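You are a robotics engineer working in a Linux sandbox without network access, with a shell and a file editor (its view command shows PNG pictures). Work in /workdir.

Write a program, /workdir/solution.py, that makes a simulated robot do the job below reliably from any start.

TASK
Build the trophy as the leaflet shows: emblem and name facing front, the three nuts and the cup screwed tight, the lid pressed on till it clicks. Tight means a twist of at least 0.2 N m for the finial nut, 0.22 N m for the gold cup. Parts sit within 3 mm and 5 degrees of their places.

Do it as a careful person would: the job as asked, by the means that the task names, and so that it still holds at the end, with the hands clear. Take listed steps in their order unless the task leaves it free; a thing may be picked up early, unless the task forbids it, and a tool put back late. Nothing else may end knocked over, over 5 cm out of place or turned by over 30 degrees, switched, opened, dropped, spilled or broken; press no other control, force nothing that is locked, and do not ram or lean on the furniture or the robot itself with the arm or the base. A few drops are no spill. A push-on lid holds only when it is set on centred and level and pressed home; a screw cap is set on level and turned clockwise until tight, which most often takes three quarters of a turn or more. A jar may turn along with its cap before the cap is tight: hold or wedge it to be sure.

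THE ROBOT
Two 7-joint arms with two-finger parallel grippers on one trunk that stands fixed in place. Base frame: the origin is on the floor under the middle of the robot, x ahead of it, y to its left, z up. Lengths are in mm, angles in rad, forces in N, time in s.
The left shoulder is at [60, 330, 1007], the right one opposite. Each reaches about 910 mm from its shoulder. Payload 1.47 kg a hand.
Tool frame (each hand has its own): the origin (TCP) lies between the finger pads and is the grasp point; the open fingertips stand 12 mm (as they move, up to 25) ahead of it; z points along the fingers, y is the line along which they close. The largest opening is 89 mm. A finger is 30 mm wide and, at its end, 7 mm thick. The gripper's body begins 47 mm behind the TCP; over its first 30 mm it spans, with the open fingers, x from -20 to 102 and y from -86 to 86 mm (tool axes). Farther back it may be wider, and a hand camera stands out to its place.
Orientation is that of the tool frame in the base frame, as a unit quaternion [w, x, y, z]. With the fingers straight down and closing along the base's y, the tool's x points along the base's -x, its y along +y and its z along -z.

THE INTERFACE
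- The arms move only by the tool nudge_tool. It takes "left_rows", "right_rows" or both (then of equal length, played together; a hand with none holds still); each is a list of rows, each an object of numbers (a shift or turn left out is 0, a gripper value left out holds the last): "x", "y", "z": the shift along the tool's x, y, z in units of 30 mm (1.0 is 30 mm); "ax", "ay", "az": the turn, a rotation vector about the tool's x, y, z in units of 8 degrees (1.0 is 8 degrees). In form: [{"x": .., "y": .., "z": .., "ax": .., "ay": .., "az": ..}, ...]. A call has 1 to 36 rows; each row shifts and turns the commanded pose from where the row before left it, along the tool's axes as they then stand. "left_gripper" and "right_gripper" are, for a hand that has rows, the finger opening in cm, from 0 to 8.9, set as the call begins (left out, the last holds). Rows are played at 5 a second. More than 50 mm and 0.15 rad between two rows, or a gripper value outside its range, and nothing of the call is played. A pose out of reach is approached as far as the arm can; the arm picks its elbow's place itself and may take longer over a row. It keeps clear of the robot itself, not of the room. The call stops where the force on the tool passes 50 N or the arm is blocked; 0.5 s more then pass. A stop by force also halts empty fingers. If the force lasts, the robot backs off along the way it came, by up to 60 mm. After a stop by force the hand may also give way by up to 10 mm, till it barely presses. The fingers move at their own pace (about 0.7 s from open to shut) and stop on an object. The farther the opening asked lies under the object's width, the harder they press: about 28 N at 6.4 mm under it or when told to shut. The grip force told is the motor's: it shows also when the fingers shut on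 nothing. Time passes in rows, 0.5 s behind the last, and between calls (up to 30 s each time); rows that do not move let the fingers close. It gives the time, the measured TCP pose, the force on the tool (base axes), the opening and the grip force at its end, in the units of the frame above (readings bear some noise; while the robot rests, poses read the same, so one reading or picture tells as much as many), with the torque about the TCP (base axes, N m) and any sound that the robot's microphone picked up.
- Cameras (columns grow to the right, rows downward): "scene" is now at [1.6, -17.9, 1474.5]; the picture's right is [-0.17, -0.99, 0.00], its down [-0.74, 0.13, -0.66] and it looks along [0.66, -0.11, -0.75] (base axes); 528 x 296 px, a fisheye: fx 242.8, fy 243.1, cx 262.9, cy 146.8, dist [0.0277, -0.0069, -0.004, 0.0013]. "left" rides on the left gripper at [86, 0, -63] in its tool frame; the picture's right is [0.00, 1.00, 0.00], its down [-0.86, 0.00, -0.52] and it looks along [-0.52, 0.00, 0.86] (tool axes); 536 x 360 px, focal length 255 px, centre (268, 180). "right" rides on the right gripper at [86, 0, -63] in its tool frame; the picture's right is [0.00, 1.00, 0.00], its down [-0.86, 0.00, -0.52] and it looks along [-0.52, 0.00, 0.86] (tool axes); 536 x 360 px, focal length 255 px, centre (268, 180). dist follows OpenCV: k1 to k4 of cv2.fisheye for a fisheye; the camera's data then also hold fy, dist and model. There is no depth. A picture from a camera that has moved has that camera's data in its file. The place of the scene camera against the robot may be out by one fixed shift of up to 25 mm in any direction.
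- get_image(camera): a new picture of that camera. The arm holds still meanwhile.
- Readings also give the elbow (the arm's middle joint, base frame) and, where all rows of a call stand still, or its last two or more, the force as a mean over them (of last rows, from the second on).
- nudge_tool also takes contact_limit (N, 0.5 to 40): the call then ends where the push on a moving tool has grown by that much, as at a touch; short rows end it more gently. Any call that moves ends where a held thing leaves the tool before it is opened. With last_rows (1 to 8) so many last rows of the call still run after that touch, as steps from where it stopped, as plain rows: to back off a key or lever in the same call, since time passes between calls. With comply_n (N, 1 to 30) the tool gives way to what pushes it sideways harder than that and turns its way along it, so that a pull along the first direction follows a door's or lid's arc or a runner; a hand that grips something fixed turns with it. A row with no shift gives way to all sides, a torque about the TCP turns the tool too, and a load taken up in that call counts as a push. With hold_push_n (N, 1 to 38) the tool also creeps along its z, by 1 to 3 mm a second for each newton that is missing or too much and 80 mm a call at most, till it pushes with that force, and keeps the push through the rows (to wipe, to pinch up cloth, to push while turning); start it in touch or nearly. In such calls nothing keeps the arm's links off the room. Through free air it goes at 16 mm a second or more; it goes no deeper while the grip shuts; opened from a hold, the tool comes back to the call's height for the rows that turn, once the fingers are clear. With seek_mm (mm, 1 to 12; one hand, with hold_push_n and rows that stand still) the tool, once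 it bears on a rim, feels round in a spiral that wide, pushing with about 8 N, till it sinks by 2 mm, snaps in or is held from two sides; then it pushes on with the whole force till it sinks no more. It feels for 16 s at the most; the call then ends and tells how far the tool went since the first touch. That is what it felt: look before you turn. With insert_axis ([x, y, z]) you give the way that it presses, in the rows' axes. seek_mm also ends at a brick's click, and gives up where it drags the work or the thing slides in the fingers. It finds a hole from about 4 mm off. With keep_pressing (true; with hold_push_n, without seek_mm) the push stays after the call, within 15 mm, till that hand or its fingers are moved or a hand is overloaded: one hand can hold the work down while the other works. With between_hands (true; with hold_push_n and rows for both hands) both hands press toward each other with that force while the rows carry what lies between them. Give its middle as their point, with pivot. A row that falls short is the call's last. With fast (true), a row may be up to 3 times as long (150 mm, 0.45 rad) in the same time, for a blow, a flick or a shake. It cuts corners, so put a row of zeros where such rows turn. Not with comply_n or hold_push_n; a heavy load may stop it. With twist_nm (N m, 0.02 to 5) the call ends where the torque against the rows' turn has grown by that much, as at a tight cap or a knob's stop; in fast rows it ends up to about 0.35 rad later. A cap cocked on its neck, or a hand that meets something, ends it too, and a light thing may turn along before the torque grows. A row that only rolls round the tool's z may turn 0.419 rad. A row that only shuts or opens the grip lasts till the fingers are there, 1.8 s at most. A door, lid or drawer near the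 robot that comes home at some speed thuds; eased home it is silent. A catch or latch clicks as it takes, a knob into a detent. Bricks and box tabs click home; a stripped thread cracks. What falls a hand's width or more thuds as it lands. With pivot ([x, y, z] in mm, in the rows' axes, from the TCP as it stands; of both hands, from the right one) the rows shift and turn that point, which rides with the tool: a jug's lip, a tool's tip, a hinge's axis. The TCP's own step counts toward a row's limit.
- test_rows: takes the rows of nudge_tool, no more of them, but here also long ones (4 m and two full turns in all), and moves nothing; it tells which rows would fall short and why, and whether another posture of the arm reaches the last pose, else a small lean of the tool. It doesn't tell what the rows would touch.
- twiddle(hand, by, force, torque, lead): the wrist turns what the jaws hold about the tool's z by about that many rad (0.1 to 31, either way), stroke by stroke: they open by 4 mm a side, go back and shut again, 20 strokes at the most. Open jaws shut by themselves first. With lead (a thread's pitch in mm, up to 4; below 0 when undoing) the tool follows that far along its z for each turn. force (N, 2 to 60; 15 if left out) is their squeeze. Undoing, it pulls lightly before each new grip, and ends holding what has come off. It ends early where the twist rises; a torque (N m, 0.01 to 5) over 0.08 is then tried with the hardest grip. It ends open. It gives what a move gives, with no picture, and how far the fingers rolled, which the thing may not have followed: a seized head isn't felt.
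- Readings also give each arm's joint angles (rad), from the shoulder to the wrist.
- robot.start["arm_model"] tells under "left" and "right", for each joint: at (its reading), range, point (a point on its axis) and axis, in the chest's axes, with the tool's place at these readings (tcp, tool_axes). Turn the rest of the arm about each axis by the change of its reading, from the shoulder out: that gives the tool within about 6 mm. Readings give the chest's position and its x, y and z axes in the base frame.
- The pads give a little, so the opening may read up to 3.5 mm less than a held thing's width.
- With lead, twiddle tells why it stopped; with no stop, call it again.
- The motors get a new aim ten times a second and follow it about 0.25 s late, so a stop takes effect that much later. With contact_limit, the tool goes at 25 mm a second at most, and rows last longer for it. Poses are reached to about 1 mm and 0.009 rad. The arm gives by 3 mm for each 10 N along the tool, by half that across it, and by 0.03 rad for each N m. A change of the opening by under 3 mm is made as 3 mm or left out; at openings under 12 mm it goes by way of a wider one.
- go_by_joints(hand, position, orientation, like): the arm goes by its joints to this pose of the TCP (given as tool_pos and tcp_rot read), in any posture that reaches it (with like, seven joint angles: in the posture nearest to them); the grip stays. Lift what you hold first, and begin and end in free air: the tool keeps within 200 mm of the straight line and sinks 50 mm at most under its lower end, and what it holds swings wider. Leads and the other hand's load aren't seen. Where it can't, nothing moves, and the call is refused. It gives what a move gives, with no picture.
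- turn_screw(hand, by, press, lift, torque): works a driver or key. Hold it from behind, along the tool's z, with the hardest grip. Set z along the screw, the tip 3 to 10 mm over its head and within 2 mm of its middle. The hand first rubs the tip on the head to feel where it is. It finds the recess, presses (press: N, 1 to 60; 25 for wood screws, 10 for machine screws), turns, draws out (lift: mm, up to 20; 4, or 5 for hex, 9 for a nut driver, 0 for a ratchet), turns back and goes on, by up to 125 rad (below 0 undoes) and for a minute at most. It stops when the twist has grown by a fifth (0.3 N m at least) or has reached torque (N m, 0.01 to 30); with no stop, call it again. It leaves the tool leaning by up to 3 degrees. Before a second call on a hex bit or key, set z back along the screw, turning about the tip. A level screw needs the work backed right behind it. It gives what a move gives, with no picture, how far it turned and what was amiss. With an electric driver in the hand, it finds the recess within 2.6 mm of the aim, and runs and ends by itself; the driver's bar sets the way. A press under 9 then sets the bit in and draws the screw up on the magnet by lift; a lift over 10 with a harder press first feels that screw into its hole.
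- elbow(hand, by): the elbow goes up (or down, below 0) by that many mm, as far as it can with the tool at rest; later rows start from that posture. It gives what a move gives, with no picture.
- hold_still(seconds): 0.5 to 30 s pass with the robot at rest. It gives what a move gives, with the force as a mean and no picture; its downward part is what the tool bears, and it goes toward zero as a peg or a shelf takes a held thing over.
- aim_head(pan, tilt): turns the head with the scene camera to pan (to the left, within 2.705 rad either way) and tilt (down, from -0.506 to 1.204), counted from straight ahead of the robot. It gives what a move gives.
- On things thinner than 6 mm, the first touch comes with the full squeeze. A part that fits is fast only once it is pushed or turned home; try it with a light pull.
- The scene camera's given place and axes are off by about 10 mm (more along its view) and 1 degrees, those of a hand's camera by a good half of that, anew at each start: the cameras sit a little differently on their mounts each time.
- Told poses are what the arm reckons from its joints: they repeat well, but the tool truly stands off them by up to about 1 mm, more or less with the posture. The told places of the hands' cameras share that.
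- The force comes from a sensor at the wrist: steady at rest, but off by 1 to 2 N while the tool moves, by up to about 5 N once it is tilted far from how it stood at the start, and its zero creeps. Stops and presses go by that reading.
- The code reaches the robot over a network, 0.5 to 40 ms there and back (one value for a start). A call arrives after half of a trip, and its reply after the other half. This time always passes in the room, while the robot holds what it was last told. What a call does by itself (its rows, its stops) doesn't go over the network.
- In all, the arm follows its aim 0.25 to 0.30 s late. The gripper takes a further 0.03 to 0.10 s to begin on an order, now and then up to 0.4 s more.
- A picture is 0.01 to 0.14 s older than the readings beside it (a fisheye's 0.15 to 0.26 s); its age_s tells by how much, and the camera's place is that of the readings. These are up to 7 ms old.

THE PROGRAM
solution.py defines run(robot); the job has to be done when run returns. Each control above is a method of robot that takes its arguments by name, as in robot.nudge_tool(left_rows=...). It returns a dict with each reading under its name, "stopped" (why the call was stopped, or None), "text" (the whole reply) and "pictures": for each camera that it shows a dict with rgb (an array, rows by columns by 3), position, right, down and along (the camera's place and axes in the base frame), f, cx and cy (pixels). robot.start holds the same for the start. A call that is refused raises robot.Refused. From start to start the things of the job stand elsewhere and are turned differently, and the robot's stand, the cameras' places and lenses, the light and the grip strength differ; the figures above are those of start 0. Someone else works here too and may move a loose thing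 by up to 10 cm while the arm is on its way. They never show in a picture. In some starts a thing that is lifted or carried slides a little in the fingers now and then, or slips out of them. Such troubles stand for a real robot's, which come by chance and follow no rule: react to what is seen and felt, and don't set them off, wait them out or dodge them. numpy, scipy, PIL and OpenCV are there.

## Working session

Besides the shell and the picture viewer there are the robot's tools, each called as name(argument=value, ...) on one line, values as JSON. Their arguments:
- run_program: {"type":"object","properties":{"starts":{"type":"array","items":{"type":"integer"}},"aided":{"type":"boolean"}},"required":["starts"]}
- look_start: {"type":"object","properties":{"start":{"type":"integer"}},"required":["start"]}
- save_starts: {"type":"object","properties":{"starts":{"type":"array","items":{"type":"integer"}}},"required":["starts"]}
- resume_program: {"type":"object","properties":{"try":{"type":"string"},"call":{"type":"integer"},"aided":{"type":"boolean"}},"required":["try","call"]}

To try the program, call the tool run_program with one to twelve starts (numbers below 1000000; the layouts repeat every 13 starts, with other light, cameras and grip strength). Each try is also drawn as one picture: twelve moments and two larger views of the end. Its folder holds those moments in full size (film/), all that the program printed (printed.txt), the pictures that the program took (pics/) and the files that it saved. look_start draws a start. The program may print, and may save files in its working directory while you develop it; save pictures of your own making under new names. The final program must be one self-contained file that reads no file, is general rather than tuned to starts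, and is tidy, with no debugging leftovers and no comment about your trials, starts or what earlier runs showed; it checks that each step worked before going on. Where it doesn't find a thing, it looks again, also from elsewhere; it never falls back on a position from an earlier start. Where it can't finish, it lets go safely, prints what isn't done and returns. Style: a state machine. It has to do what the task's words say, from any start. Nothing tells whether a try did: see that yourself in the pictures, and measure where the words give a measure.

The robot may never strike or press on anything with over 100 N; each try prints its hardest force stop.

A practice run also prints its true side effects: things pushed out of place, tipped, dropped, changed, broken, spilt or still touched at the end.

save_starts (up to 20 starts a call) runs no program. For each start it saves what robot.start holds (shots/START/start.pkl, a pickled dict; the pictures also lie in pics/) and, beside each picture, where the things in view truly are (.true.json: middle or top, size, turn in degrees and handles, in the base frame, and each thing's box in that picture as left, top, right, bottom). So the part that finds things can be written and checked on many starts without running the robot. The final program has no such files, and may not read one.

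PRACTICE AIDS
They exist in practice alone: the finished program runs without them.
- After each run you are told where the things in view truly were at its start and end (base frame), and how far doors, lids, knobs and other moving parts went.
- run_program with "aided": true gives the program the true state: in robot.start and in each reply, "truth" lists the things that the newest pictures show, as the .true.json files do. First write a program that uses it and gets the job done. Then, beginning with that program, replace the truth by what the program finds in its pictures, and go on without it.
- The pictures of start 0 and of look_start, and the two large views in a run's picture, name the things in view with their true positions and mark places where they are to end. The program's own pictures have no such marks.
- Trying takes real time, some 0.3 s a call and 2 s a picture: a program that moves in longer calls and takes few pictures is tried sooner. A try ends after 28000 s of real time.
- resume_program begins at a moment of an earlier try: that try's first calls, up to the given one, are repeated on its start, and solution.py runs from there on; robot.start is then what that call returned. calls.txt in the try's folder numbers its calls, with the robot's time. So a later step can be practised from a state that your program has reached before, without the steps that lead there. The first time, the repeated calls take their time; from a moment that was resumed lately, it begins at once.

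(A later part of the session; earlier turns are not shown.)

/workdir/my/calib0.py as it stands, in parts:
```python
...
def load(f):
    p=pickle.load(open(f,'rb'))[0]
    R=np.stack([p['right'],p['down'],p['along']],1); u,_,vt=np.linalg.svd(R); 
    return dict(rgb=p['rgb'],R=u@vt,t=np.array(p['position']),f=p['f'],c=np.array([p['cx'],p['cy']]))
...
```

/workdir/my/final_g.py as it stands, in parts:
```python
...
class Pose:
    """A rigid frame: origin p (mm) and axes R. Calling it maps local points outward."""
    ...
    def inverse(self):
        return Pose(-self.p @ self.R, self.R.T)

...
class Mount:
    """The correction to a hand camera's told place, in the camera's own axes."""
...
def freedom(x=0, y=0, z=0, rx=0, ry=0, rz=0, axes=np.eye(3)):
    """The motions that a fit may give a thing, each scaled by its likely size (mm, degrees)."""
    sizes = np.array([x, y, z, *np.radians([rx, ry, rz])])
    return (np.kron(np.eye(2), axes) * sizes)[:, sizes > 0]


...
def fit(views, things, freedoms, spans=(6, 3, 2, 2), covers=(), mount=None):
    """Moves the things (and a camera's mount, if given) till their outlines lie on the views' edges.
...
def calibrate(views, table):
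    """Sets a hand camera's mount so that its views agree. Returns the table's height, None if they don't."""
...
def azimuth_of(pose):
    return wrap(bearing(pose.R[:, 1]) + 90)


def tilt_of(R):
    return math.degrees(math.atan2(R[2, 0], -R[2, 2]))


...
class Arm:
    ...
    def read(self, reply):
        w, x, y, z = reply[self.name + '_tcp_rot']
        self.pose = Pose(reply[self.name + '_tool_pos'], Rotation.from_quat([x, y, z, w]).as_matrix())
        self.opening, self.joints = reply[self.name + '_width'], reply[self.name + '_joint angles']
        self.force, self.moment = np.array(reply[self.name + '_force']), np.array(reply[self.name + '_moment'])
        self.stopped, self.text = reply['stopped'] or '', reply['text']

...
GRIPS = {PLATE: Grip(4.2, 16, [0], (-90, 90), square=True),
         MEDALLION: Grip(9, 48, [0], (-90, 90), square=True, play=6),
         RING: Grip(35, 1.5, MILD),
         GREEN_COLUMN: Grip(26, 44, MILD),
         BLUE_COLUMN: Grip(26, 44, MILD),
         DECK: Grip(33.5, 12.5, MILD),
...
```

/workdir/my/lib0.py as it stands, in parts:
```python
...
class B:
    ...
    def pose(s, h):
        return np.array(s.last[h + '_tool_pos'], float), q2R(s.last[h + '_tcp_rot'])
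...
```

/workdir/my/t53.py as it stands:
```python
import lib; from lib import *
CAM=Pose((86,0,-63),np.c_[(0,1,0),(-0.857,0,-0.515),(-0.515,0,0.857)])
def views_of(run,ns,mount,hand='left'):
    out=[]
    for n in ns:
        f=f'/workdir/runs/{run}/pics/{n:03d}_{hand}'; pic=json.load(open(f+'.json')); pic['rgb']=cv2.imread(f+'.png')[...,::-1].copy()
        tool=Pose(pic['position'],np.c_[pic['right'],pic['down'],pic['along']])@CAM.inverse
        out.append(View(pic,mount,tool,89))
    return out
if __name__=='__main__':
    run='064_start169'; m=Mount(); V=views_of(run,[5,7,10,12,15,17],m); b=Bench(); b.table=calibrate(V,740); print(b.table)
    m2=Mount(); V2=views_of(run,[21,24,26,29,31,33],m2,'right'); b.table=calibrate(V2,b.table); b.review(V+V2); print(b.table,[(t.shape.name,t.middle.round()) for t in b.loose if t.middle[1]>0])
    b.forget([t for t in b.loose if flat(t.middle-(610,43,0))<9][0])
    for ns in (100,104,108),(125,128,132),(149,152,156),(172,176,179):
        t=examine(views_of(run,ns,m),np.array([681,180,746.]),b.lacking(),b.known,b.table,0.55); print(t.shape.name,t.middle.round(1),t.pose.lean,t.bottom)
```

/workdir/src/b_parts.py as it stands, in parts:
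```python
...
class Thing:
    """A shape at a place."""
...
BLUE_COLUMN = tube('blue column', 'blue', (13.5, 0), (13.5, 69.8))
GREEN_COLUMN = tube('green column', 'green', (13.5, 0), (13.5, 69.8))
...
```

View /workdir/my/v.png

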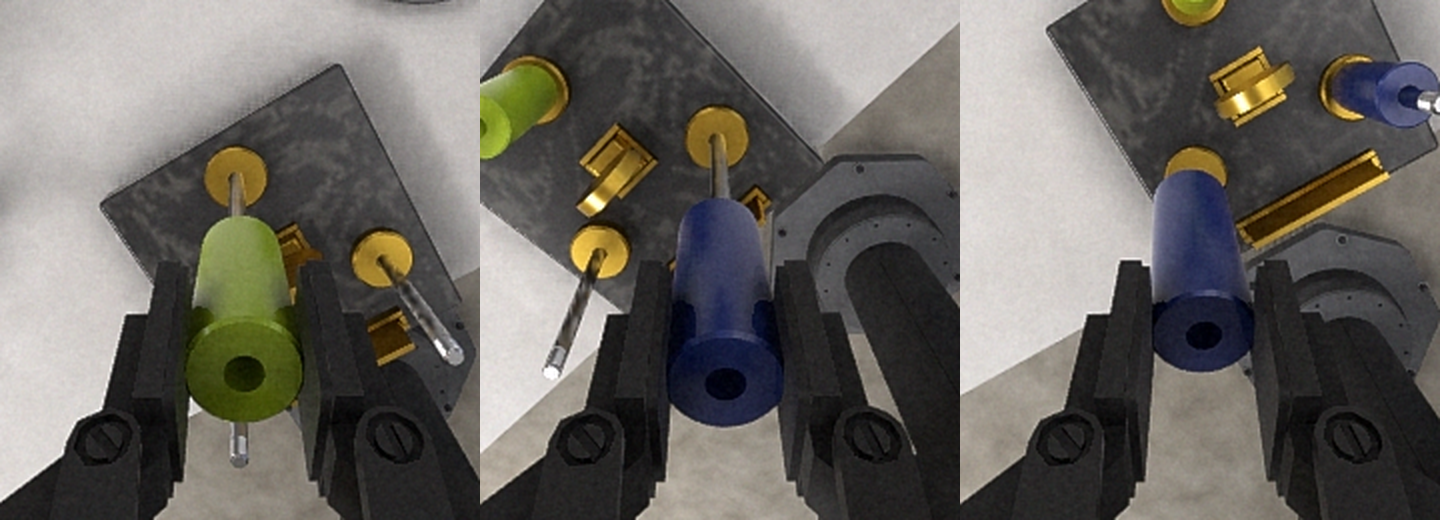

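```bash
cd /workdir && cat src/c_vision.py
```

```text
# ---------------------------------------------------------------- vision

def fingertip(opening):
    """How far the fingertips stand ahead of the TCP: they swing on a parallel linkage."""
    return math.sqrt(55 ** 2 - (opening / 2 - 9) ** 2) - 30


class Mount:
    """The correction to a hand camera's told place, in the camera's own axes."""

    def __init__(self):
        self.pose, self.known = Pose(), False


class View:
    """A hand camera's picture, with the channels in which the parts' edges show."""

    def __init__(self, picture, mount, tool, opening):
        u, _, vt = np.linalg.svd(np.c_[picture['right'], picture['down'], picture['along']])
        self.told, self.mount = Pose(picture['position'], u @ vt), mount
        self.f, self.centre = picture['f'], np.array([picture['cx'], picture['cy']]) - 0.5
        self.tool, self.opening = tool, opening

        rgb = picture['rgb'].astype(np.float32)
        high, low = rgb.max(2), rgb.min(2)
        table = (high - low < 0.25 * high) & (high < 250) & (high > 0.6 * np.percentile(high, 80))
        white = np.median(rgb[table], 0) if table.sum() > 500 else np.full(3, 200, np.float32)
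        rgb = cv2.GaussianBlur(rgb * (200 / white), (0, 0), 0.6)
        r, g, b = rgb.transpose(2, 0, 1)
        light = rgb.max(2)
        yellow = (r + g) / 2 - b
        warmth = yellow / (light + 20)
        green = g - b > 1.08 * (r - b)
        self.masks = {'gold': (warmth > 0.2) & ~green, 'green': (warmth > 0.2) & green,
                      'blue': warmth < -0.14, 'dark': (light < 155) & (abs(warmth) < 0.2),
                      'print': (warmth < 0.05) & (high < 240)}
        self.coloured = self.masks['gold'] & (r - g < 0.85 * (g - b)) | self.masks['green'] | self.masks['blue']
        chroma = yellow / np.sqrt(200 * (light + 20))
        inked = ndimage.grey_closing(np.max([chroma, -1.5 * chroma, (130 - light) / 150], 0), 5)  # gold with blue print
        self.masks['inked'] = inked > 0.1
        self.channels = {'gold': chroma, 'green': chroma, 'blue': -chroma, 'dark': -light / 200, 'inked': inked}
        self.size = light.shape

    @property
    def camera(self):
        return self.told @ self.mount.pose

    def project(self, points):
        local = self.camera.inverse(points)
        return self.centre + self.f * local[..., :2] / np.maximum(local[..., 2:], 5)

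    def ray(self, pixel):
        ray = self.camera.R @ np.append((np.asarray(pixel) - self.centre) / self.f, 1)
        return ray / np.linalg.norm(ray)

    def on_level(self, pixel, z):
        """Where a pixel's ray meets the height z."""
        eye, ray = self.camera.p, self.ray(pixel)
        return eye + ray * (z - eye[2]) / min(ray[2], -0.05)

    def draw(self, solids):
        """The pixels that these convex point sets cover."""
        image = np.zeros(self.size, np.uint8)
        for points in solids:
            hull = cv2.convexHull(np.round(self.project(points) * 16).astype(np.int32))
            cv2.fillConvexPoly(image, hull, 1, shift=4)
        return image > 0

    def fingers(self):
        """The pixels that the fingers may cover."""
        m, half, tip = (1 if self.mount.known else 8), self.opening / 2, fingertip(self.opening)
        return self.draw(self.tool(np.vstack([box((-16 - m, 16 + m), (s * (half - m), s * (half + 8 + m)), [tip + m]),
                                              box((-16 - m, 16 + m), (s * (half - m), s * (half + 20 + m)), [-45])]))
                         for s in (1, -1))

    def hidden(self, covers=(), margin=1):
        """The pixels that the fingers or these solids may cover."""
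        return cv2.dilate((self.fingers() | self.draw(covers)).view(np.uint8), np.ones((2 * margin + 1,) * 2)) > 0

    def fingertips(self):
        """The two fingers' ends as a thing, to be held against the picture."""
        half = self.opening / 2
        solids = [(tint, box((-x, x), (s * (half + y0), s * (half + y1)), zs)) for s in (1, -1)
                  for tint, x, y0, y1, zs in (('dark', 14, 0, 2, (1.1, 30)), ('dark', 16.1, 2, 7, (1.8, 30)),
                                              (None, 16, 2, 13, (15, 60)), (None, 16, -1, 13, (27, 60)))]
        return Thing(Shape('fingertips', solids), self.tool @ Pose(fingertip(self.opening) * Z, turn(X, 180)))

    def sample(self, image, pixels):
        return ndimage.map_coordinates(image, [pixels[..., 1], pixels[..., 0]], order=1, mode='nearest')

    def contains(self, pixels, margin=3):
        return ((pixels > margin) & (pixels < np.array(self.size[::-1]) - 1 - margin)).all(-1)


class Edges:
    """A thing's outline in one view, each point matched to the nearest edge of its colour."""

    SHRINK = {'gold': 0.8, 'green': 0.8, 'blue': 1.2, 'dark': 0, 'inked': 0.6}  # px by which blur draws an edge inward

    def __init__(self, view, thing, hidden, span):
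        shape = thing.shape
        pieces = shape.solids + shape.holes
        hulls = [self.hull(view, thing.pose(points)) for _, points in pieces]
        eye = thing.pose.inverse(view.camera.p)
        found = []
        for i, (tint, points) in enumerate(pieces):
            is_hole = i >= len(shape.solids)
            if tint is None or (is_hole and (eye[2] - points[0, 2]) * (points[0, 2] - 0.1) < 0):
                continue
            local, normals = self.along(points, *hulls[i])
            pixels = view.project(thing.pose(local))
            seen = view.contains(pixels) & (view.sample(hidden, pixels) < 0.1)
            for j, (other, solid) in enumerate(shape.solids):
                covers = solid[:, 2].max() > points[:, 2].max() + 1 or (other == tint and not is_hole)
                if j != i and covers:
                    seen &= ~self.inside(hulls[j][1], pixels, 1.5 if other != tint else 0.5)
            shrunk = pixels[seen] - normals[seen] * (0.6 if is_hole else self.SHRINK[tint])
            offsets, strength = self.search(view, view.channels[tint], shrunk, normals[seen],
                                            min(span, 4) if is_hole else span)
            found.append((local[seen], normals[seen], pixels[seen] + offsets[:, None] * normals[seen],
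                          offsets, strength, np.full(seen.sum(), is_hole)))
        columns = map(np.concatenate, zip(*found))
        self.local, self.normals, self.pixels, self.offsets, self.strength, self.of_hole = columns
        self.weights = np.clip((self.strength - 0.015) / 0.03, 0, 1)

    @staticmethod
    def hull(view, points):
        pixels = view.project(points)
        order = cv2.convexHull(pixels.astype(np.float32), returnPoints=False, clockwise=False)[:, 0]
        return order, pixels[order]

    @staticmethod
    def along(points, order, corners):
        """Evenly spaced points on a hull, with their outward normals in the picture."""
        sides = np.roll(corners, -1, 0) - corners
        lengths = np.linalg.norm(sides, axis=1) + 1e-9
        ends = np.cumsum(lengths)
        at = np.linspace(0, ends[-1], int(np.clip(ends[-1] / 2, 12, 160)), endpoint=False)
        k = np.searchsorted(ends, at, side='right')
        share = (1 - (ends[k] - at) / lengths[k])[:, None]
        local = points[order[k]] * (1 - share) + points[np.roll(order, -1)[k]] * share
        return local, sides[k][:, ::-1] * (1, -1) / lengths[k, None]

    @staticmethod
    def inside(corners, pixels, margin):
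        sides = np.roll(corners, -1, 0) - corners
        normals = sides[:, ::-1] * (1, -1) / (np.linalg.norm(sides, axis=1)[:, None] + 1e-9)
        return (pixels @ normals.T - (corners * normals).sum(1)).max(1) < margin

    @staticmethod
    def search(view, channel, pixels, normals, span):
        """The steepest fall of the channel along each normal, to a fraction of a pixel."""
        steps = np.arange(-span - 1.5, span + 1.6, 0.5)
        profile = view.sample(channel, pixels[:, None] + normals[:, None] * steps[:, None])
        fall = ndimage.gaussian_filter1d((profile[:, :-2] - profile[:, 2:]), 1, axis=1)
        a, b, c, steps = fall[:, :-2], fall[:, 1:-1], fall[:, 2:], steps[2:-2]
        peaks = b * ((b >= a) & (b >= c))
        best = np.arange(len(pixels)), (peaks / (1 + (steps / (1.5 * span)) ** 2)).argmax(1)
        fraction = np.clip((a - c)[best] / np.minimum((a - 2 * b + c)[best], -1e-6), -1, 1)
        return steps[best[1]] + 0.25 * fraction, peaks[best]

    def response(self):
        """How much edge lies near the outline."""
        return (np.minimum(self.strength, 0.12) * np.where(self.of_hole, 3, 1)).sum()

    def agreement(self):
        """The share of the visible outline that lies on an edge, and how many points are visible."""
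        outer = ~self.of_hole
        return ((abs(self.offsets) < 1.3) & (self.weights > 0.3) & outer).sum() / max(outer.sum(), 1), outer.sum()


def freedom(x=0, y=0, z=0, rx=0, ry=0, rz=0, axes=np.eye(3)):
    """The motions that a fit may give a thing, each scaled by its likely size (mm, degrees)."""
    sizes = np.array([x, y, z, *np.radians([rx, ry, rz])])
    return (np.kron(np.eye(2), axes) * sizes)[:, sizes > 0]


def jacobian(view, points, normals, about):
    """Misfit of outline points across their edges, and its change with a twist about a point."""
    camera = view.camera
    q = camera.inverse(points)
    slope = np.c_[normals, -(normals * q[:, :2]).sum(1) / q[:, 2]] * (view.f / q[:, 2:]) @ camera.R.T
    return np.c_[slope, np.cross(points - about, slope)]


def fit(views, things, freedoms, spans=(6, 3, 2, 2), covers=(), mount=None):
    """Moves the things (and a camera's mount, if given) till their outlines lie on the views' edges.

    Returns, for each thing, the share of its outline that matches and the number of points seen.
    """
    hidden = [view.hidden(covers).astype(np.float32) for view in views]
    starts = np.cumsum([0] + [f.shape[1] for f in freedoms])
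    count = starts[-1] + (6 if mount else 0)
    mount_sizes = np.array([4, 4, 4, 0.012, 0.012, 0.012])
    moved = np.zeros(count)
    for span in (*spans, None):
        matches = [(view, i, thing, Edges(view, thing, mask, span or 2)) for view, mask in zip(views, hidden)
                   for i, thing in enumerate(things) if view.contains(view.project(thing.middle), -60)]
        if span is None:
            break
        if mount:
            matches += [(view, None, tips, Edges(view, tips, 0 * hidden[0], 1.5 * span))
                        for view, tips in ((view, view.fingertips()) for view in views)]
        for _ in range(3):
            H, g = np.eye(count), moved.copy()
            for view, i, thing, edges in matches:
                points = thing.pose(edges.local)
                misfit = ((view.project(points) - edges.pixels) * edges.normals).sum(1)
                J = np.zeros((len(misfit), count))
                if i is not None:
                    J[:, starts[i]:starts[i + 1]] = jacobian(view, points, edges.normals, thing.middle) @ freedoms[i]
                if mount:
                    J[:, -6:] = (-jacobian(view, points, edges.normals, view.camera.p)
                                 @ np.kron(np.eye(2), view.camera.R) * mount_sizes)
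                w = edges.weights / (1 + (misfit / (0.3 * span)) ** 2)
                H += J.T @ (J * w[:, None])
                g += J.T @ (w * misfit)
            step = -np.linalg.solve(H, g)
            moved += step
            for i, thing in enumerate(things):
                twist = freedoms[i] @ step[starts[i]:starts[i + 1]]
                thing.pose = thing.pose.twisted(twist[:3], twist[3:], thing.middle)
            if mount:
                twist = step[-6:] * mount_sizes
                mount.pose = mount.pose @ Pose().twisted(twist[:3], twist[3:], np.zeros(3))
    tally = np.zeros((len(things), 2))
    for _, i, _, edges in matches:
        share, seen = edges.agreement()
        tally[i] += share * seen, seen
    return [(float(good / max(seen, 1)), int(seen)) for good, seen in tally]


def on_table(thing):
    return freedom(x=5, y=5, rz=8 if thing.shape.period or thing.pose.lean > 1 else 0)


class Blob:
    """A patch of one tint in a view, to which shapes can be held."""

    def __init__(self, view, pixels, blind):
        self.view, self.pixels, self.blind = view, pixels, blind
        self.area, self.centre = self.measure(pixels)

    @staticmethod
    def measure(pixels):
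        m = cv2.moments(pixels.view(np.uint8), True)
        return m['m00'], np.array([m['m10'], m['m01']]) / max(m['m00'], 1)

    def overlap(self, thing):
        """Shared area over joint area, the ratio of the areas, and the centre of the thing's patch."""
        patch = self.view.draw(map(thing.pose, thing.shape.marks)) & ~self.blind
        area, centre = self.measure(patch)
        shared = np.count_nonzero(patch & self.pixels)
        return shared / (area + self.area - shared), area / self.area, centre

    def match(self, shape, table):
        """The shape, standing where it covers this blob best, and how well; None if it doesn't suit."""
        view, level = self.view, table + np.vstack(shape.marks)[:, 2].mean()
        whole = len(shape.marks) == len(shape.solids)
        foot = view.on_level(self.centre, level) * (1, 1, 0) + table * Z
        best, thing = 0.5 if whole else 0.3, None
        for yaw in range(-90, 90, 15) if shape.period and whole else [0]:
            trial = Thing(shape, upright(foot, yaw))
            _, ratio, centre = self.overlap(trial)
            if not 0.3 < ratio < 3.3:
                break
            trial.pose.p += view.on_level(self.centre, level) - view.on_level(centre, level)
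            overlap = self.overlap(trial)[0]
            if overlap > best:
                best, thing = overlap, trial
        if thing is None or coverage(thing, {view: self.blind}) < 0.55:
            return None
        if not whole:
            fit([view], [thing], [freedom(x=5, y=5)], spans=(8, 4) if shape is DECK else (3,))
            thing = best_turned(thing, {view: self.blind})
        (share, seen), = fit([view], [thing], [on_table(thing)], spans=(7, 4, 2))
        score = (share + (self.overlap(thing)[0] if whole else coverage(thing, {view: self.blind}))) / 2
        return (score + (not whole), thing) if seen >= 20 and score > 0.7 else None


def best_turned(thing, blinds):
    """The standing thing, turned as its edges show it; `blinds` gives the views, each with its hidden pixels."""
    hidden = {view: blind.astype(np.float32) for view, blind in blinds.items()}
    return max(all_ways_round(thing, 5),
               key=lambda trial: sum(Edges(view, trial, hidden[view], 3).response() for view in hidden))


def coverage(thing, blinds):
    """The share of the thing's visible pixels that have one of its tints."""
    tinted = visible = 0
    for view, blind in blinds.items():
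        patch = view.draw(thing.pose(points) for tint, points in thing.shape.solids if tint) & ~blind
        tinted += np.count_nonzero(patch & np.any([view.masks[tint] for tint in thing.shape.tints], 0))
        visible += np.count_nonzero(patch)
    return tinted / max(visible, 1)


def detect(view, shapes, table, covers=()):
    """What stands on the table in this view, as (score, thing), the best reading of each blob."""
    blind, found = view.hidden(covers, 3 if covers else 0), []
    for tint in {shape.tint for shape in shapes}:
        mask = cv2.morphologyEx((view.masks[tint] & ~blind).view(np.uint8), cv2.MORPH_CLOSE, np.ones((3, 3)))
        for contour in cv2.findContours(mask, cv2.RETR_EXTERNAL, cv2.CHAIN_APPROX_SIMPLE)[0]:
            if cv2.contourArea(contour) < 90:
                continue
            blob = Blob(view, (cv2.drawContours(np.zeros_like(mask), [contour], -1, 1, -1) > 0) & ~blind, blind)
            readings = filter(None, (blob.match(shape, table) for shape in shapes if shape.tint == tint))
            found += sorted(readings, key=lambda reading: -reading[0])[:1]
    return found


def gather(views, shapes, table, covers=()):
    """The things that the views show: (thing, {view: where that view alone puts it}), the surest first."""
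    groups = []
    sightings = [(score, thing, view) for view in views for score, thing in detect(view, shapes, table, covers)]
    for _, thing, view in sorted(sightings, key=lambda sighting: -sighting[0]):
        for first, places in groups:
            if first.shape is thing.shape and view not in places and flat(first.middle - thing.middle) < 24:
                places[view] = thing.middle
                break
        else:
            groups.append((thing, {view: thing.middle}))
    return groups


def calibrate(views, table):
    """Sets a hand camera's mount so that its views agree. Returns the table's height, None if they don't."""
    mount = views[0].mount
    groups = [group for group in gather(views, LAID_OUT, table) if len(group[1]) > 1 and group[0].shape in LANDMARKS]
    if len(groups) < 3:
        return None
    sights = [(view, i, view.project(p)) for i, (_, places) in enumerate(groups) for view, p in places.items()]
    middles = np.array([thing.middle for thing, _ in groups])

    def misfit(x):
        mount.pose = Pose().twisted(x[:3], x[3:6] / 300, np.zeros(3))
        points = middles + np.c_[x[6:].reshape(-1, 2), np.zeros(len(middles))]
        return np.concatenate([view.project(points[i]) - pixel for view, i, pixel in sights] + [x / 8])

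    x = least_squares(misfit, np.zeros(6 + 2 * len(groups)), loss='soft_l1').x
    misfit(x)
    things = [Thing(thing.shape, thing.pose.shifted((*shift, 0)))
              for (thing, _), shift in zip(groups, x[6:].reshape(-1, 2))]
    scores = fit(views, things, [freedom(x=5, y=5, z=3)] * len(things), spans=(5, 4, 3, 2), mount=mount)
    things = [thing for thing, (share, _) in zip(things, scores) if share > 0.65]
    if len(things) < 3:
        return None
    mount.known = True
    level = np.median([thing.pose.p[2] for thing in things])
    table = level if abs(level - table) > 4 else table
    for thing in things:
        thing.pose.p[2] = table
    fit(views, things, [freedom(x=5, y=5)] * len(things), spans=(2, 2), mount=mount)
    return table


def survey(views, shapes, table, covers=()):
    """The things on which two or more views agree, the best first; none of them overlap."""
    rated = []
    for thing, places in gather(views, shapes, table, covers):
        fit(list(places), [thing], [on_table(thing)], spans=(3, 2), covers=covers)
        (share, _), = fit(views, [thing], [on_table(thing)], spans=(2,), covers=covers)
        if share > 0.4 and len(places) > 1:
            rated.append((share + 0.05 * min(len(places), 4) + (thing.shape in (BASE, DECK)), thing))
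    things = []
    for _, thing in sorted(rated, key=lambda pair: -pair[0]):
        if all(flat(thing.middle - other.middle) > (70 if other.shape in (BASE, DECK) else 20) for other in things):
            thing.pose = upright(thing.pose.p, wrap(thing.pose.yaw, thing.shape.period or 1))
            things.append(thing)
    return things


def shows(views, thing, covers=(), least=1.15):
    """Says whether the views show the thing at its place, and sets that place right if so."""
    trial = Thing(thing.shape, thing.pose)
    (share, seen), = fit(views, [trial], [on_table(thing)], covers=covers)
    there = seen > 15 and share + coverage(trial, {view: view.hidden(covers) for view in views}) > least
    if there:
        thing.pose = trial.pose
    return there


def strays(view, zone, known):
    """Says whether the view shows something coloured in a zone of the table, other than the known solids."""
    tinted = np.any([view.masks[tint] for tint in ('gold', 'green', 'blue')], 0)
    odd = tinted & view.draw([zone]) & ~view.hidden(known, 6)
    return np.count_nonzero(cv2.erode(odd.view(np.uint8), np.ones((4, 4)))) > 40


def lean_in_slot(view, seat):
    """By how many degrees the name plate leans back, from where its gold ends against the dark base."""
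    xs = np.arange(-12, 12, 0.2)
    pixels = view.project(seat(box(xs, range(-20, 21, 2), [PLATE.height])))
    gold = view.sample(view.channels['gold'], pixels).reshape(len(xs), -1).mean(1)
    edge = xs[gold >= 0.7 * gold[-1] + 0.3 * gold.max()].max(initial=xs[0]) - 0.9  # blur spreads the gold
    return math.degrees((edge - PLATE.points[:, 0].max()) / PLATE.height)


# ---------------------------------------------------------------- finding what has fallen or been moved

def coloured_solids(things):
    return [thing.pose(points) for thing in things for tint, points in thing.shape.solids
            if tint != 'dark' and thing.shape is not HOLDER]


def clues(views, known, points):
    """The places among these points at which the views agree on something coloured and unknown, the clearest first."""
    coloured, solids = coloured_solids(known), [solid for thing in known for solid in thing.solids]
    votes = np.zeros((2, len(points)))
    for view in views:
        pixels = view.project(points)
        inside = view.contains(pixels)
        columns, rows = np.round(pixels[inside]).astype(int).T
        votes[0, inside] += (view.coloured & ~view.hidden(coloured, 3))[rows, columns]
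        votes[1, inside] += ~(view.coloured | view.hidden(solids))[rows, columns]
    likely = (votes[0] >= 2) & (votes[0] >= 3 * votes[1])
    points, weights, places = points[likely], (votes[0] - 1.5 * votes[1])[likely] ** 3, []
    while len(points):
        distances = np.linalg.norm((points - points[weights.argmax()]) * (1, 1, 0.5), axis=1)
        near = distances < 30
        places.append((weights[near].sum(), np.average(points[near], 0, weights[near])))
        points, weights = points[distances > 55], weights[distances > 55]
    return [place for weight, place in sorted(places, key=lambda entry: -entry[0]) if weight > 40]


def blob_near(view, spot, covers):
    """The coloured patch that a view shows round a spot."""
    blind = view.hidden(covers, 2)
    mask = cv2.morphologyEx((view.coloured & ~blind).view(np.uint8), cv2.MORPH_CLOSE, np.ones((3, 3)))
    mask = cv2.morphologyEx(ndimage.binary_fill_holes(mask).view(np.uint8), cv2.MORPH_OPEN, np.ones((3, 3)))
    labels = ndimage.label(mask)[0]
    near = labels[view.draw([lathe((22, -10), (22, 10), at=spot)])]
    return Blob(view, np.isin(labels, near[near > 0]) & ~blind, blind)


def crossing(views, pixels):
    """The point that lies nearest to the rays through a pixel of each view."""
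    across = [np.eye(3) - np.outer(ray, ray) for ray in map(View.ray, views, pixels)]
    return np.linalg.solve(sum(across), sum(A @ view.camera.p for A, view in zip(across, views)))


def attitudes(shape):
    leans = (0, 20) if shape is DECK else range(0, 91 if shape.reversible else 181, 30)
    for lean, roll in itertools.product(leans, range(0, 180, 45) if shape.period == 180 else [0]):
        for yaw in range(0, 360, 20) if lean % 180 else range(0, 45, 15) if shape.period == 180 else [0]:
            yield turn(Z, yaw) @ turn(Y, lean) @ turn(Z, roll)


def plain_rests(thing, table):
    """The poses near the thing's in which it stands upright or lies flat."""
    shape, pose, (x, y, _) = thing.shape, thing.pose, thing.middle
    if pose.lean < 45:
        return [upright((x, y, level), pose.yaw) for level in [pose.p[2]] * int(thing.bottom > table + 4) + [table]]
    if shape.reversible and pose.lean > 70:
        return [laid(shape, np.array([x, y, table]), turn(Z, bearing(pose.R[:, 2])) @ turn(Y, 90))]
    return []


def examine(views, spot, shapes, known, table, least):
    """The one of these shapes, in whatever attitude, that the views show near a spot; None if none scores enough."""
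    covers = coloured_solids(known)
    blobs = [blob for blob in (blob_near(view, spot, covers) for view in views) if blob.area > 60]
    if len(blobs) < 2:
        return None
    seeing = [blob.view for blob in blobs]
    centre = crossing(seeing, [blob.centre for blob in blobs])

    def centred(thing):
        seen_at = crossing(seeing, [blob.overlap(thing)[2] for blob in blobs])
        return Thing(thing.shape, thing.pose.shifted(np.clip(centre - seen_at, -20, 20)))

    def overlap(thing):
        return np.mean([blob.overlap(thing)[0] for blob in blobs])

    def rated(thing, free):
        (share, _), = fit(views, [thing], [free], spans=(10, 7, 4, 3, 2), covers=covers)
        if thing.bottom > table + 2.5 and supports.query(thing.skin)[0].min() > 4:  # nothing floats
            thing.pose = thing.pose.shifted((table - thing.bottom) * Z)
            (share, _), = fit(views, [thing], [on_table(thing)], spans=(4, 2), covers=covers)
        return (share + overlap(thing)) / 2 - 0.03 * max(table - 2 - thing.bottom, 0), thing

    readings, supports = [], cKDTree(np.vstack([thing.skin for thing in known]))
    for shape in shapes:
        middle = np.vstack([skin(points) for points in shape.marks]).mean(0)
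        trials = sorted((centred(Thing(shape, Pose(centre - R @ middle, R))) for R in attitudes(shape)), key=overlap)
        best_of_lean = {round(trial.pose.lean): trial for trial in trials[:-5]}
        readings += [rated(trial, freedom(5, 5, 5, 15, 15, 15)) for trial in [*best_of_lean.values(), *trials[-5:]]]
    score, thing = max(readings, key=lambda reading: reading[0])
    if thing.shape.reversible and thing.pose.lean > 90:
        thing = thing.flipped(X)
    for pose in plain_rests(thing, table):
        resting = Thing(thing.shape, pose)
        if thing.shape is DECK:
            resting = best_turned(resting, {blob.view: blob.blind for blob in blobs})
        resting_score = rated(resting, on_table(resting))[0]
        if abs(pose.lean - thing.pose.lean) < 9 and np.linalg.norm(resting.middle - thing.middle) < 3.5:
            score, thing = max(score, resting_score), resting  # the cameras cannot tell the two apart
        elif resting_score > score - 0.06:
            score, thing = resting_score, resting
    if not thing.shape.period:
        thing.pose = Pose(thing.pose.p, turn(Z, bearing(thing.pose.R[:, 2])) @ turn(Y, thing.pose.lean))
    if thing.bottom < table + 2.5:
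        thing.pose = thing.pose.shifted((table - thing.bottom) * Z)
    if thing.shape.face is not None:
        thing = max(thing, thing.flipped(Z), key=lambda trial: faces_show(views, trial))
    return thing if score > least else None


def faces_show(views, thing):
    """How far the views bear out that the thing's front is where it is taken to be, and not at its back."""
    evidence = 0
    for view, (side, sign) in itertools.product(views, ((thing, 1), (thing.flipped(Z), -1))):
        face = side.pose(thing.shape.face)
        if (view.camera.p - face[0]) @ side.pose.R[:, 0] < 0:
            patch = view.draw([face]) & ~view.hidden()
            printed, plain = (np.count_nonzero(patch & view.masks[tint]) for tint in ('print', 'gold'))
            evidence += sign * (3 * printed - plain)
    return evidence
```

```bash
cd /workdir/my && cat lib.py | head -20; cat > t54.py <<'EOF'
import lib; from lib import *
from t53 import views_of
run='065_start181'; m=Mount(); V=views_of(run,[5,7,10,12,15,17],m); print(calibrate(V,740))
for n,shape in (206,GREEN_COLUMN),(223,BLUE_COLUMN),(244,BLUE_COLUMN):
    v,=views_of(run,[n],m); v.opening=25
    tilt=round(tilt_of(v.tool.R)/8)*8
    tool=GRIPS[shape].tool(Pose(),0,tilt); hold=tool.inverse
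    print(n,'tilt',tilt_of(v.tool.R),'az',azimuth_of(v.tool),'expected',(v.tool@hold).p.round(1))
    for fr,spans in (freedom(x=3,z=3,ry=4,axes=v.tool.R),(10,6,3,2)),(freedom(x=6,z=6,ry=8,axes=v.tool.R),(20,15,10,6,3,2)):
        t=Thing(shape,v.tool@hold)
        r=fit([v],[t],[fr],spans=spans)
        print('   ',r,t.pose.p.round(1),round(t.pose.lean,1),(v.tool.inverse(t.middle)-hold(35*Z)).round(1))
EOF
python3 t54.py; cat ../src/b_parts.py | sed -n 1,140p
```

```text
import sys,glob,pickle,json,time
for f in ('a_geom','b_parts','c_vision','d_arm','e_plan','f_job'): exec(compile(open(f'/workdir/src/{f}.py').read(),f,'exec'))
cv2.setNumThreads(1)
NAMES={'gold ring':RING,'blue column':BLUE_COLUMN,'green column':GREEN_COLUMN,'emblem medallion':MEDALLION,'name plate':FULL_HOLDER,'trophy deck':DECK,'cup stem':STEM,'finial nut':NUT,'gold cup':CUP}
def truth(s):
    tr={}
    for f in glob.glob(f'/workdir/shots/{s%13}/pics/*.true.json'):
        for o in json.load(open(f))['things']: tr[(o['name'],tuple(o['centre']))]=o
    return list(tr.values())
def q2R(q): return Rotation.from_quat([q[1],q[2],q[3],q[0]]).as_matrix()
def load(f,mount,h):
    p,t,r=pickle.load(open(f,'rb')); v=View(p,mount,Pose(r[h+'_tool_pos'],q2R(r[h+'_tcp_rot'])),r[h+'_width']); v.rgb=p['rgb']; return v
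class Fake:
    start=pickle.load(open('/workdir/shots/0/start.pkl','rb'))
740
206 tilt 15.684131094335111 az -30.866470249240763 expected [693.9 -54.1 894.2]
    [(0.8235294117647058, 68)] [694.7 -54.6 893. ] 1.9 [-0.7 -0.   1.2]
    [(0.8088235294117647, 68)] [694.7 -54.5 892.9] 1.9 [-0.7 -0.   1.2]
223 tilt 7.9504206196963345 az -45.42134448127467 expected [ 607.6 -103.3  894.4]
    [(0.9726027397260274, 73)] [ 607.4 -103.1  893.7] 1.4 [-1.1 -0.   0.6]
    [(0.9726027397260274, 73)] [ 607.4 -103.1  893.7] 1.4 [-1.1 -0.   0.7]
244 tilt 16.02735976768167 az -30.683711133820395 expected [607.2  -3.2 897.1]
    [(0.22535211267605634, 71)] [612.7  -6.5 894.6] 4.1 [ 3.1 -0.   3.7]
    [(0.4634146341463415, 82)] [617.6  -9.4 879.8] 12.3 [-0.5 -0.  18.8]


# ---------------------------------------------------------------- the parts

class Shape:
    """A kind of thing: convex solids and flat holes, each with its tint.

    Its origin is the middle of its underside; x points to the rear of the trophy.
    The first `marks` solids make the blob of colour by which it is found.
    `period` is the turn (degrees) after which it looks the same, 0 if it is round.
    `face` is the blue print on its front, if it has one; `reversible` tells that it looks the same upside down.
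    """

    def __init__(self, name, solids, holes=(), period=0, marks=None, face=None, reversible=False):
        self.name, self.solids, self.holes, self.period = name, list(solids), list(holes), period
        self.face, self.reversible = face, reversible
        self.marks = [points for _, points in self.solids[:marks]]
        self.tint = self.solids[0][0]
        self.tints = {tint for tint, _ in self.solids if tint} | ({'blue'} if face is not None else set())
        self.points = np.vstack([points for _, points in self.solids])
        self.height = self.points[:, 2].max()
        self.radius = np.hypot(*self.points[:, :2].T).max()

    def skin(self):
        return np.vstack([skin(points) for _, points in self.solids])


class Thing:
    """A shape at a place."""

    def __init__(self, shape, pose):
        self.shape, self.pose = shape, pose

    @property
    def middle(self):
        return self.pose(Z * self.shape.height / 2)

    @property
    def skin(self):
        return self.pose(self.shape.skin)

    @property
    def solids(self):
        return [self.pose(points) for _, points in self.shape.solids]

    @property
    def bottom(self):
        return self.pose(self.shape.points)[:, 2].min()

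    def flipped(self, axis):
        """The thing after half a turn about one of its own axes."""
        return Thing(self.shape, self.pose.twisted(0, np.pi * self.pose.R @ axis, self.middle))


def laid(shape, spot, R):
    """The pose in which a shape with these axes touches the table at a spot."""
    return Pose(spot - R @ (Z * shape.height / 2) * (1, 1, 0) - (shape.points @ R[2]).min() * Z, R)


def all_ways_round(thing, step):
    """A standing thing in all the turns that can be told apart, so many degrees from one to the next."""
    period = thing.shape.period
    return [Thing(thing.shape, upright(thing.pose.p, yaw - period / 2)) for yaw in range(0, period, step)]


def tube(name, tint, *profile):
    height = profile[-1][1]
    return Shape(name, [(tint, lathe(*profile))], [('dark', lathe((4.7, height))), ('dark', lathe((4.7, 0)))],
                 reversible=len(profile) == 2)


SLAB_TOP, DECK_TOP, ROD_TOP, SLOT_X = 29, 132.5, 141, -74.3
RODS = [turn(Z, a) @ (58 * X) for a in (0, -120, 120)]  # rear, right, left

BASE = Shape('base', [('gold', box((-16.5, 16.5), (-16.5, 16.5), (SLAB_TOP, 36.5))),
                      ('gold', box((SLOT_X - 7.8, SLOT_X + 7.8), (-45.7, 45.7), (SLAB_TOP, 36.5))),
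                      ('dark', box((-88, 82), (-80.6, 80.6), (3, SLAB_TOP)))]
             + [(None, lathe((4, SLAB_TOP), (4, ROD_TOP), at=rod, sides=12)) for rod in RODS], period=360, marks=1)
DECK = Shape('deck', [('gold', lathe((17.4, 9.5), (17.4, 24.5))), ('dark', lathe((79.6, 0), (79.6, 9.5), sides=72)),
                      (None, lathe((4, 24.5), (4, 68), sides=12))],
             [('dark', lathe((5.3, 9.5), at=rod)) for rod in RODS], period=120, marks=1)
RING = tube('ring', 'gold', (17.9, 0), (17.9, 11.7))
BLUE_COLUMN = tube('blue column', 'blue', (13.5, 0), (13.5, 69.8))
GREEN_COLUMN = tube('green column', 'green', (13.5, 0), (13.5, 69.8))
STEM = tube('stem', 'blue', (15.4, 0), (15.4, 5), (11.6, 25.8))
COLLAR = tube('collar', 'green', (15.2, 0), (15.2, 9.7))
NUT = Shape('nut', [('gold', lathe((13.1, 0), (13.1, 12.2), (2, 26)))])
LID = Shape('lid', [('gold', lathe((30.2, 4.8), (30.2, 8), (10, 18))), ('gold', lathe((7.3, 18), (7.3, 32), (4, 37))),
                    ('gold', lathe((26, 0), (26, 4.8)))])
HANDLE = (25, 25), (40, 31), (52, 47), (52, 54), (47, 62.5), (30, 60)
CUP = Shape('cup', [('gold', lathe((14, 15), (26, 32), (29, 44), (30.5, 66))), ('gold', lathe((16, 0), (11, 15)))]
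            + [('gold', np.array([(x, s * r, z) for x in (-2.5, 2.5) for r, z in HANDLE])) for s in (1, -1)],
            period=180)
MEDALLION = Shape('medallion', [('gold', lathe((21, -4.5), (21, 4.5))[:, [2, 0, 1]] + 35.7 * Z),
                                ('gold', box((-11, 11), (-11, 11), (0, 15)))],
                  period=180, face=lathe((16, -4.5))[:, [2, 0, 1]] + 35.7 * Z)
PLATE = Shape('name plate', [('inked', box((-2, 2), (-40, 40), (0, 34)))], period=180,
              face=box([-2], (-35, 35), (10, 29)), reversible=True)
HOLDER = Shape('plate holder', [('gold', box((-19, 19), (-51, 51), (0, 6))),
                                ('gold', box((-7, 7), (-45, 45), (6, 15)))], period=180)
FULL_HOLDER = Shape('name plate in its holder', HOLDER.solids + [('gold', PLATE.points + 6 * Z)], period=180)

KIT = {BASE: 1, HOLDER: 1, PLATE: 1, MEDALLION: 1, RING: 6, GREEN_COLUMN: 1, BLUE_COLUMN: 2, DECK: 1, NUT: 3,
       STEM: 1, COLLAR: 1, CUP: 1, LID: 1}
LANDMARKS = RING, GREEN_COLUMN, BLUE_COLUMN, NUT, STEM, COLLAR, LID
LAID_OUT = BASE, FULL_HOLDER, MEDALLION, DECK, CUP, *LANDMARKS  # as the things stand at first
```

```bash
cd /workdir && cat my/slips.py | head -40; for r in 044 046 052 062 064 065; do echo == $r; cat runs/${r}_*/printed.txt | grep -a "Setback" | sed 's/.*Setback/Setback/' | sort | uniq -c | sort -rn | head -8; done; sed -n 1,200p my/dev.py | head -60
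```

```text
import re,glob,numpy as np
seen=set()
for f in sorted(glob.glob('/workdir/runs/*/log.txt')):
    L=open(f).read().split('\n')
    for i,l in enumerate(L):
        m=re.match(r'!! TROUBLE the (.*) left the fingers',l)
        if not m: continue
        k=re.match(r'(\d+) nu . rows=(\d+).* > \[(.*?)\] F',L[i-1])
        if not k: continue
        p=np.array(eval(k[3])); key=(f.split('start')[1][:3],m[1],k[1])
        if key in seen: continue
        seen.add(key)
        st=[x for x in L[:i] if x.startswith('==')][-1].split()[1]
        z0=[x for x in L[:i] if re.match(r'\d+ nu . rows=1 gripp',x)]
        z0=eval(re.search(r'> \[(.*?)\]',z0[-1])[1])[2] if z0 else 0
        row=re.search(r'stopped in row (\d+)',L[i-1])
        nx=[x for x in L[i:i+200] if re.match(r'    examine .*-> '+m[1],x)][:1]
        q=None
        if nx: q=np.array([float(v) for v in re.search(r'-> [a-z ]+ \[(.*?)\]',nx[0])[1].split()]); lean=re.search(r'lean (\d+)',nx[0])[1]
        print(f[14:26],'%-12s %-9s'%(m[1],st),'row %s/%s'%(row and row[1],k[2]),p[:2].round(),'h %.0f'%(p[2]-z0),'->',(q[:2]-p[:2]).round() if q is not None else None, lean if nx else '')
== 044
      7 Setback: the blue column left the fingers
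      3 Setback: the fingers missed the ring
      2 Setback: the ring left the fingers
      2 Setback: the nut left the fingers
      1 Setback: the ring is not where it was
      1 Setback: the lid left the fingers
      1 Setback: the collar left the fingers
      1 Setback: something has been put in the way
== 046
      2 Setback: the ring left the fingers
      2 Setback: the nut left the fingers
      2 Setback: the cup did not come to rest
      1 Setback: the medallion left the fingers
      1 Setback: the left nut has stuck above its seat
      1 Setback: the green column left the fingers
      1 Setback: the fingers missed the ring
      1 Setback: the cup left the fingers
== 052
     12 Setback: the cup has stuck above its seat
      6 Setback: the ring left the fingers
      2 Setback: it found no way there; nothing moved
      1 Setback: the name plate is not where it was
      1 Setback: the medallion left the fingers
      1 Setback: the lid left the fingers
      1 Setback: the left arm did not get where it was sent: out of reach
      1 Setback: the fingers missed the lid
== 062
      4 Setback: the nut left the fingers
      2 Setback: the deck left the fingers
      2 Setback: the blue column left the fingers
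      1 Setback: the ring left the fingers
      1 Setback: the ring is not where it was
      1 Setback: the name plate left the fingers
      1 Setback: the green column left the fingers
      1 Setback: the cup left the fingers
== 064
      3 Setback: the ring left the fingers
      3 Setback: the nut left the fingers
      2 Setback: the fingers missed the ring
      1 Setback: the nut is not where it was
      1 Setback: the cup left the fingers
      1 Setback: the collar left the fingers
== 065
      9 Setback: the nut left the fingers
      2 Setback: the ring left the fingers
      2 Setback: the ring is not where it was
      2 Setback: the blue column left the fingers
      1 Setback: the left blue column is not to be seen at its seat
      1 Setback: the fingers missed the ring
      1 Setback: the deck left the fingers
      1 Setback: the cup left the fingers


# ---------------------------------------------------------------- development only
import pickle, os, re, time, io
class Logged:
    def __init__(s, robot, n=0):
        s._r = robot; s.n = n; s.start = robot.start; s.Refused = robot.Refused; s.last = {k: v for k, v in robot.start.items() if k not in ('pictures', 'arm_model')}; s.f = open('log.txt', 'a'); s.truth = None
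    def note(s, *a): print(*a, file=s.f, flush=True)
    def __getattr__(s, name):
        def call(**kw):
            try: r = getattr(s._r, name)(**kw)
            except s.Refused as e: s.n += 1; s.note(s.n, 'REFUSED', name, e); raise
            s.n += 1
            if name == 'get_image':
                pic = dict(r['pictures'][kw['camera']]); s.truth = r.get('truth')
                pickle.dump((pic, s.truth, s.last), open('p%04d_%s.pkl' % (s.n, kw['camera']), 'wb')); s.note(s.n, 'picture', kw['camera'])
            elif 'left_tool_pos' in r:
                s.last = {k: v for k, v in r.items() if k != 'pictures'}
                h = kw.get('hand') or ('left' if 'left_rows' in kw else 'right')
                o = {k: (len(v) if k.endswith('rows') else v if isinstance(v, (bool, str)) else np.round(v, 2).tolist()) for k, v in kw.items() if k not in ('hand', 'orientation', 'like', 'insert_axis')}
                s.note(s.n, name[:2], h[0], ' '.join('%s=%s' % (k.replace(h + '_', '')[:5], v) for k, v in o.items()), '>', r[h + '_tool_pos'], 'F', r[h + '_force'], 'Mz', r[h + '_moment'][2], 'w', r[h + '_width'], 't', r['t'], words(r))
            return r
        return call
def words(r):
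    t = ' '.join(l for l in r['text'].split('\n') if not re.match(r'(\w+ joints allow a turn about the tool.s z of|\w+_mean force|t|left_\w+|right_\w+|left_joint angles|right_joint angles|chest \w+|head pan, tilt|truth):', l))
    t = re.sub(r"stopped in row (\d+) \(\w+ hand\): the force on the tool changed by as much as was asked; the commanded pose now lies on the row's line, as far along as the tool got", r'TOUCH\1', t)
    return t.replace('; the commanded pose is now the measured one', '')[:300]
def _known():
    k = {n: v for n, v in globals().items() if isinstance(v, (type, Shape))}
    k.update({'step%d' % i: v for i, v in enumerate(STEPS)}); k.update({'grip ' + sh.name: v for sh, v in GRIPS.items()}); k.update({'shift ' + sh.name: v for sh, v in SHIFTING_GRIPS.items()})
    return k
def dump_state(b, state):
    ids = {id(v): n for n, v in _known().items() if not isinstance(v, type) or v.__module__ == __name__}; ids[id(b.robot)] = 'robot'
    class P(pickle.Pickler):
        def persistent_id(s, o): return ids.get(id(o))
    with open('s%04d_%s.pkl' % (b.robot.n, state), 'wb') as f: P(f).dump((b.robot.n, state, b.__dict__))
def load_state(f, robot):
    k = _known(); k['robot'] = robot
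    class U(pickle.Unpickler):
        def persistent_load(s, n): return k[n]
    return U(open(f, 'rb')).load()
LOG = [None]
_fit = fit
def fit(views, things, *a, **k):
    before = [t.pose for t in things]; out = _fit(views, things, *a, **k)
    import sys; who = sys._getframe(1).f_code.co_name
    if LOG[0] and who in ('locate', 'shows', 'check_hold') and len(views) == 1:
        t = things[0]; tr = [o for o in (LOG[0].truth or []) if np.linalg.norm(np.array(o['centre']) - t.middle) < 25]
        LOG[0].note('   ', who, t.shape.name, '%.2f/%d' % out[0], 'at', t.middle.round(1), 'yaw %.1f lean %.1f' % (t.pose.yaw, t.pose.lean), 'moved', (t.pose.p - before[0].p).round(1), [(o['centre'], o['yaw'], o['tilt']) for o in tr[:1]] or '')
    return out
STATES = 'ready take_stock inspect choose drag fetch set_down offer slot_in slide_on start_thread wind tighten_nut tighten_cup ease_collar leave_tight press regrip check_plate right_plate back_off lose recover park give_up'.split()
def desc(t): return '%s %s lean %.0f top>%.0f yaw %.0f' % (t.shape.name, t.middle.round(1), t.pose.lean, bearing(t.pose.R[:, 2]), t.pose.yaw)
def near(p, d=25): return [(o['name'], o['centre'], o['yaw'], o['tilt']) for o in (LOG[0].truth or []) if np.linalg.norm(np.array(o['centre']) - p) < d][:1] or ''
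_examine = examine
def examine(views, spot, shapes, known, table, least):
    t = _examine(views, spot, shapes, known, table, least)
    LOG[0].note('    examine', spot.round(), [s.name for s in shapes], '->', t and desc(t), near(t.middle if t else spot)); return t
def _wrap(name):
    f = getattr(Builder, name)
    def g(self):
```

```bash
cd /workdir/runs/065_start184 && awk '{printf "%s:%s:%s ", $1,$2,substr($4,1,1)} END{print ""}' calls.txt | tr ' ' '\n' | sed -n 345,420p | tr '\n' ' '; ls pics | grep png | sed -n 58,90p | tr '\n' ' '; ls film
```

```text
345:593.9:g 346:596.5:n 347:596.5:g 348:601.3:n 349:601.3:g 350:604.0:n 351:604.0:g 352:605.6:n 353:605.6:g 354:609.7:n 355:609.7:g 356:613.5:n 357:613.6:g 358:617.6:n 359:617.6:g 360:620.7:n 361:620.8:g 362:625.4:n 363:625.4:g 364:629.2:n 365:629.2:g 366:633.8:n 367:633.8:g 368:635.6:n 369:635.6:g 370:638.0:n 371:638.0:g 372:639.9:n 373:639.9:g 374:642.5:n 375:642.5:g 376:644.5:n 377:644.5:g 378:647.5:n 379:649.6:g 380:651.0:n 381:652.1:n 382:652.1:g 383:654.1:n 384:654.1:g 385:656.5:n 386:656.5:g 387:658.3:n 388:658.3:g 389:660.1:n 390:660.1:g 391:662.2:n 392:662.2:g 393:667.1:n 394:670.2:n 395:670.2:g 396:674.1:n 397:674.1:g 398:677.9:n 399:677.9:g 400:679.8:n 401:679.8:g 402:683.8:n 403:683.8:g 404:687.6:n 405:687.6:g 406:690.6:n 407:690.6:g 408:694.7:n 409:694.7:g 410:695.5:n 411:699.3:n 412:699.3:g 413:700.9:n 414:700.9:g 415:704.8:n 416:704.8:g 417:708.6:n 418:708.6:g 419:712.8:n 420:716.6:n 259_left.png 261_left.png 268_left.png 277_left.png 279_left.png 285_left.png 294_left.png 296_left.png 311_left.png 313_left.png 327_left.png 329_left.png 343_left.png 346_right.png 348_right.png 362_right.png 364_right.png 373_right.png 375_right.png 377_right.png 380_right.png 382_right.png 384_right.png 387_left.png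 389_left.png 391_left.png 393_left.png 395_left.png 397_left.png 399_left.png 402_left.png 404_left.png 406_left.png 00_0s.png
01_43s.png
02_105s.png
03_153s.png
04_213s.png
05_306s.png
06_472s.png
07_648s.png
08_809s.png
09_951s.png
10_1172s.png
11_1311s.png
```

```bash
cd /workdir; cat > my/t55.py <<'EOF'
import glob,json,os,sys,numpy as np
# for each nut setback, the calls between the last look before the pick and the first look of the survey
for d in sorted(glob.glob('/workdir/runs/065_*')):
    if 'nut left' not in open(d+'/printed.txt').read(): continue
    C=[l.split() for l in open(d+'/calls.txt') if l[0].isdigit()]
    pics=sorted(glob.glob(d+'/pics/*.json'),key=lambda f:int(os.path.basename(f).split('_')[0]))[3:]
    G=[i for i,c in enumerate(C) if c[3]=='get_image']
    P=[np.array(json.load(open(f))['position']) for f in pics]
    first=P[6]
    for k in range(8,len(G)):
        if np.linalg.norm(P[k]-first)<8 and G[k]-G[k-1]>5 and 'right' in pics[k-1]:
            ts=[float(C[i][1]) for i in range(G[k-1],G[k])]
            print(d[-3:],os.path.basename(pics[k-1]),P[k-1],np.diff(ts).round(1))
EOF
python3 my/t55.py
```

```text
177 417_right.json [ 590.5 -254.5  885.1] [0.8 2.4 1.7 1.4 2.4 1.  0.7 5. ]
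180 470_right.json [ 590.1 -283.1  884.7] [0.8 2.1 1.7 1.3 1.  0.7 1.  4.5]
182 063_right.json [ 654.9 -120.5  883.7] [0.8 2.1 1.7 1.8 0.9 0.8 0.9 2.7]
182 431_right.json [ 529.1 -180.8  885.1] [0.8 2.2 1.6 2.  1.  0.7 1.  4.5]
182 562_right.json [ 607.  -450.   886.6] [1.  2.1 1.5 1.5 2.4 0.9 0.8 4.1]
183 383_right.json [ 509.3 -248.4  885.2] [0.7 2.2 1.5 1.6 1.  0.7 1.2 4.9]
184 364_right.json [ 549.6 -154.6  884.8] [0.8 2.4 1.7 1.6 2.2 1.  0.7 4.4]
187 367_right.json [ 854.7 -205.5  907.7] [0.9 2.1 1.1 1.4 1.7 0.9 0.7 2.3]
187 466_right.json [ 636.3 -269.5  884.9] [0.8 2.3 1.7 1.5 0.9 0.7 0.9 4.6]
187 530_right.json [ 644.9 -283.3  885.7] [1.  2.1 1.4 1.3 1.7 0.9 0.7 4.7]
```

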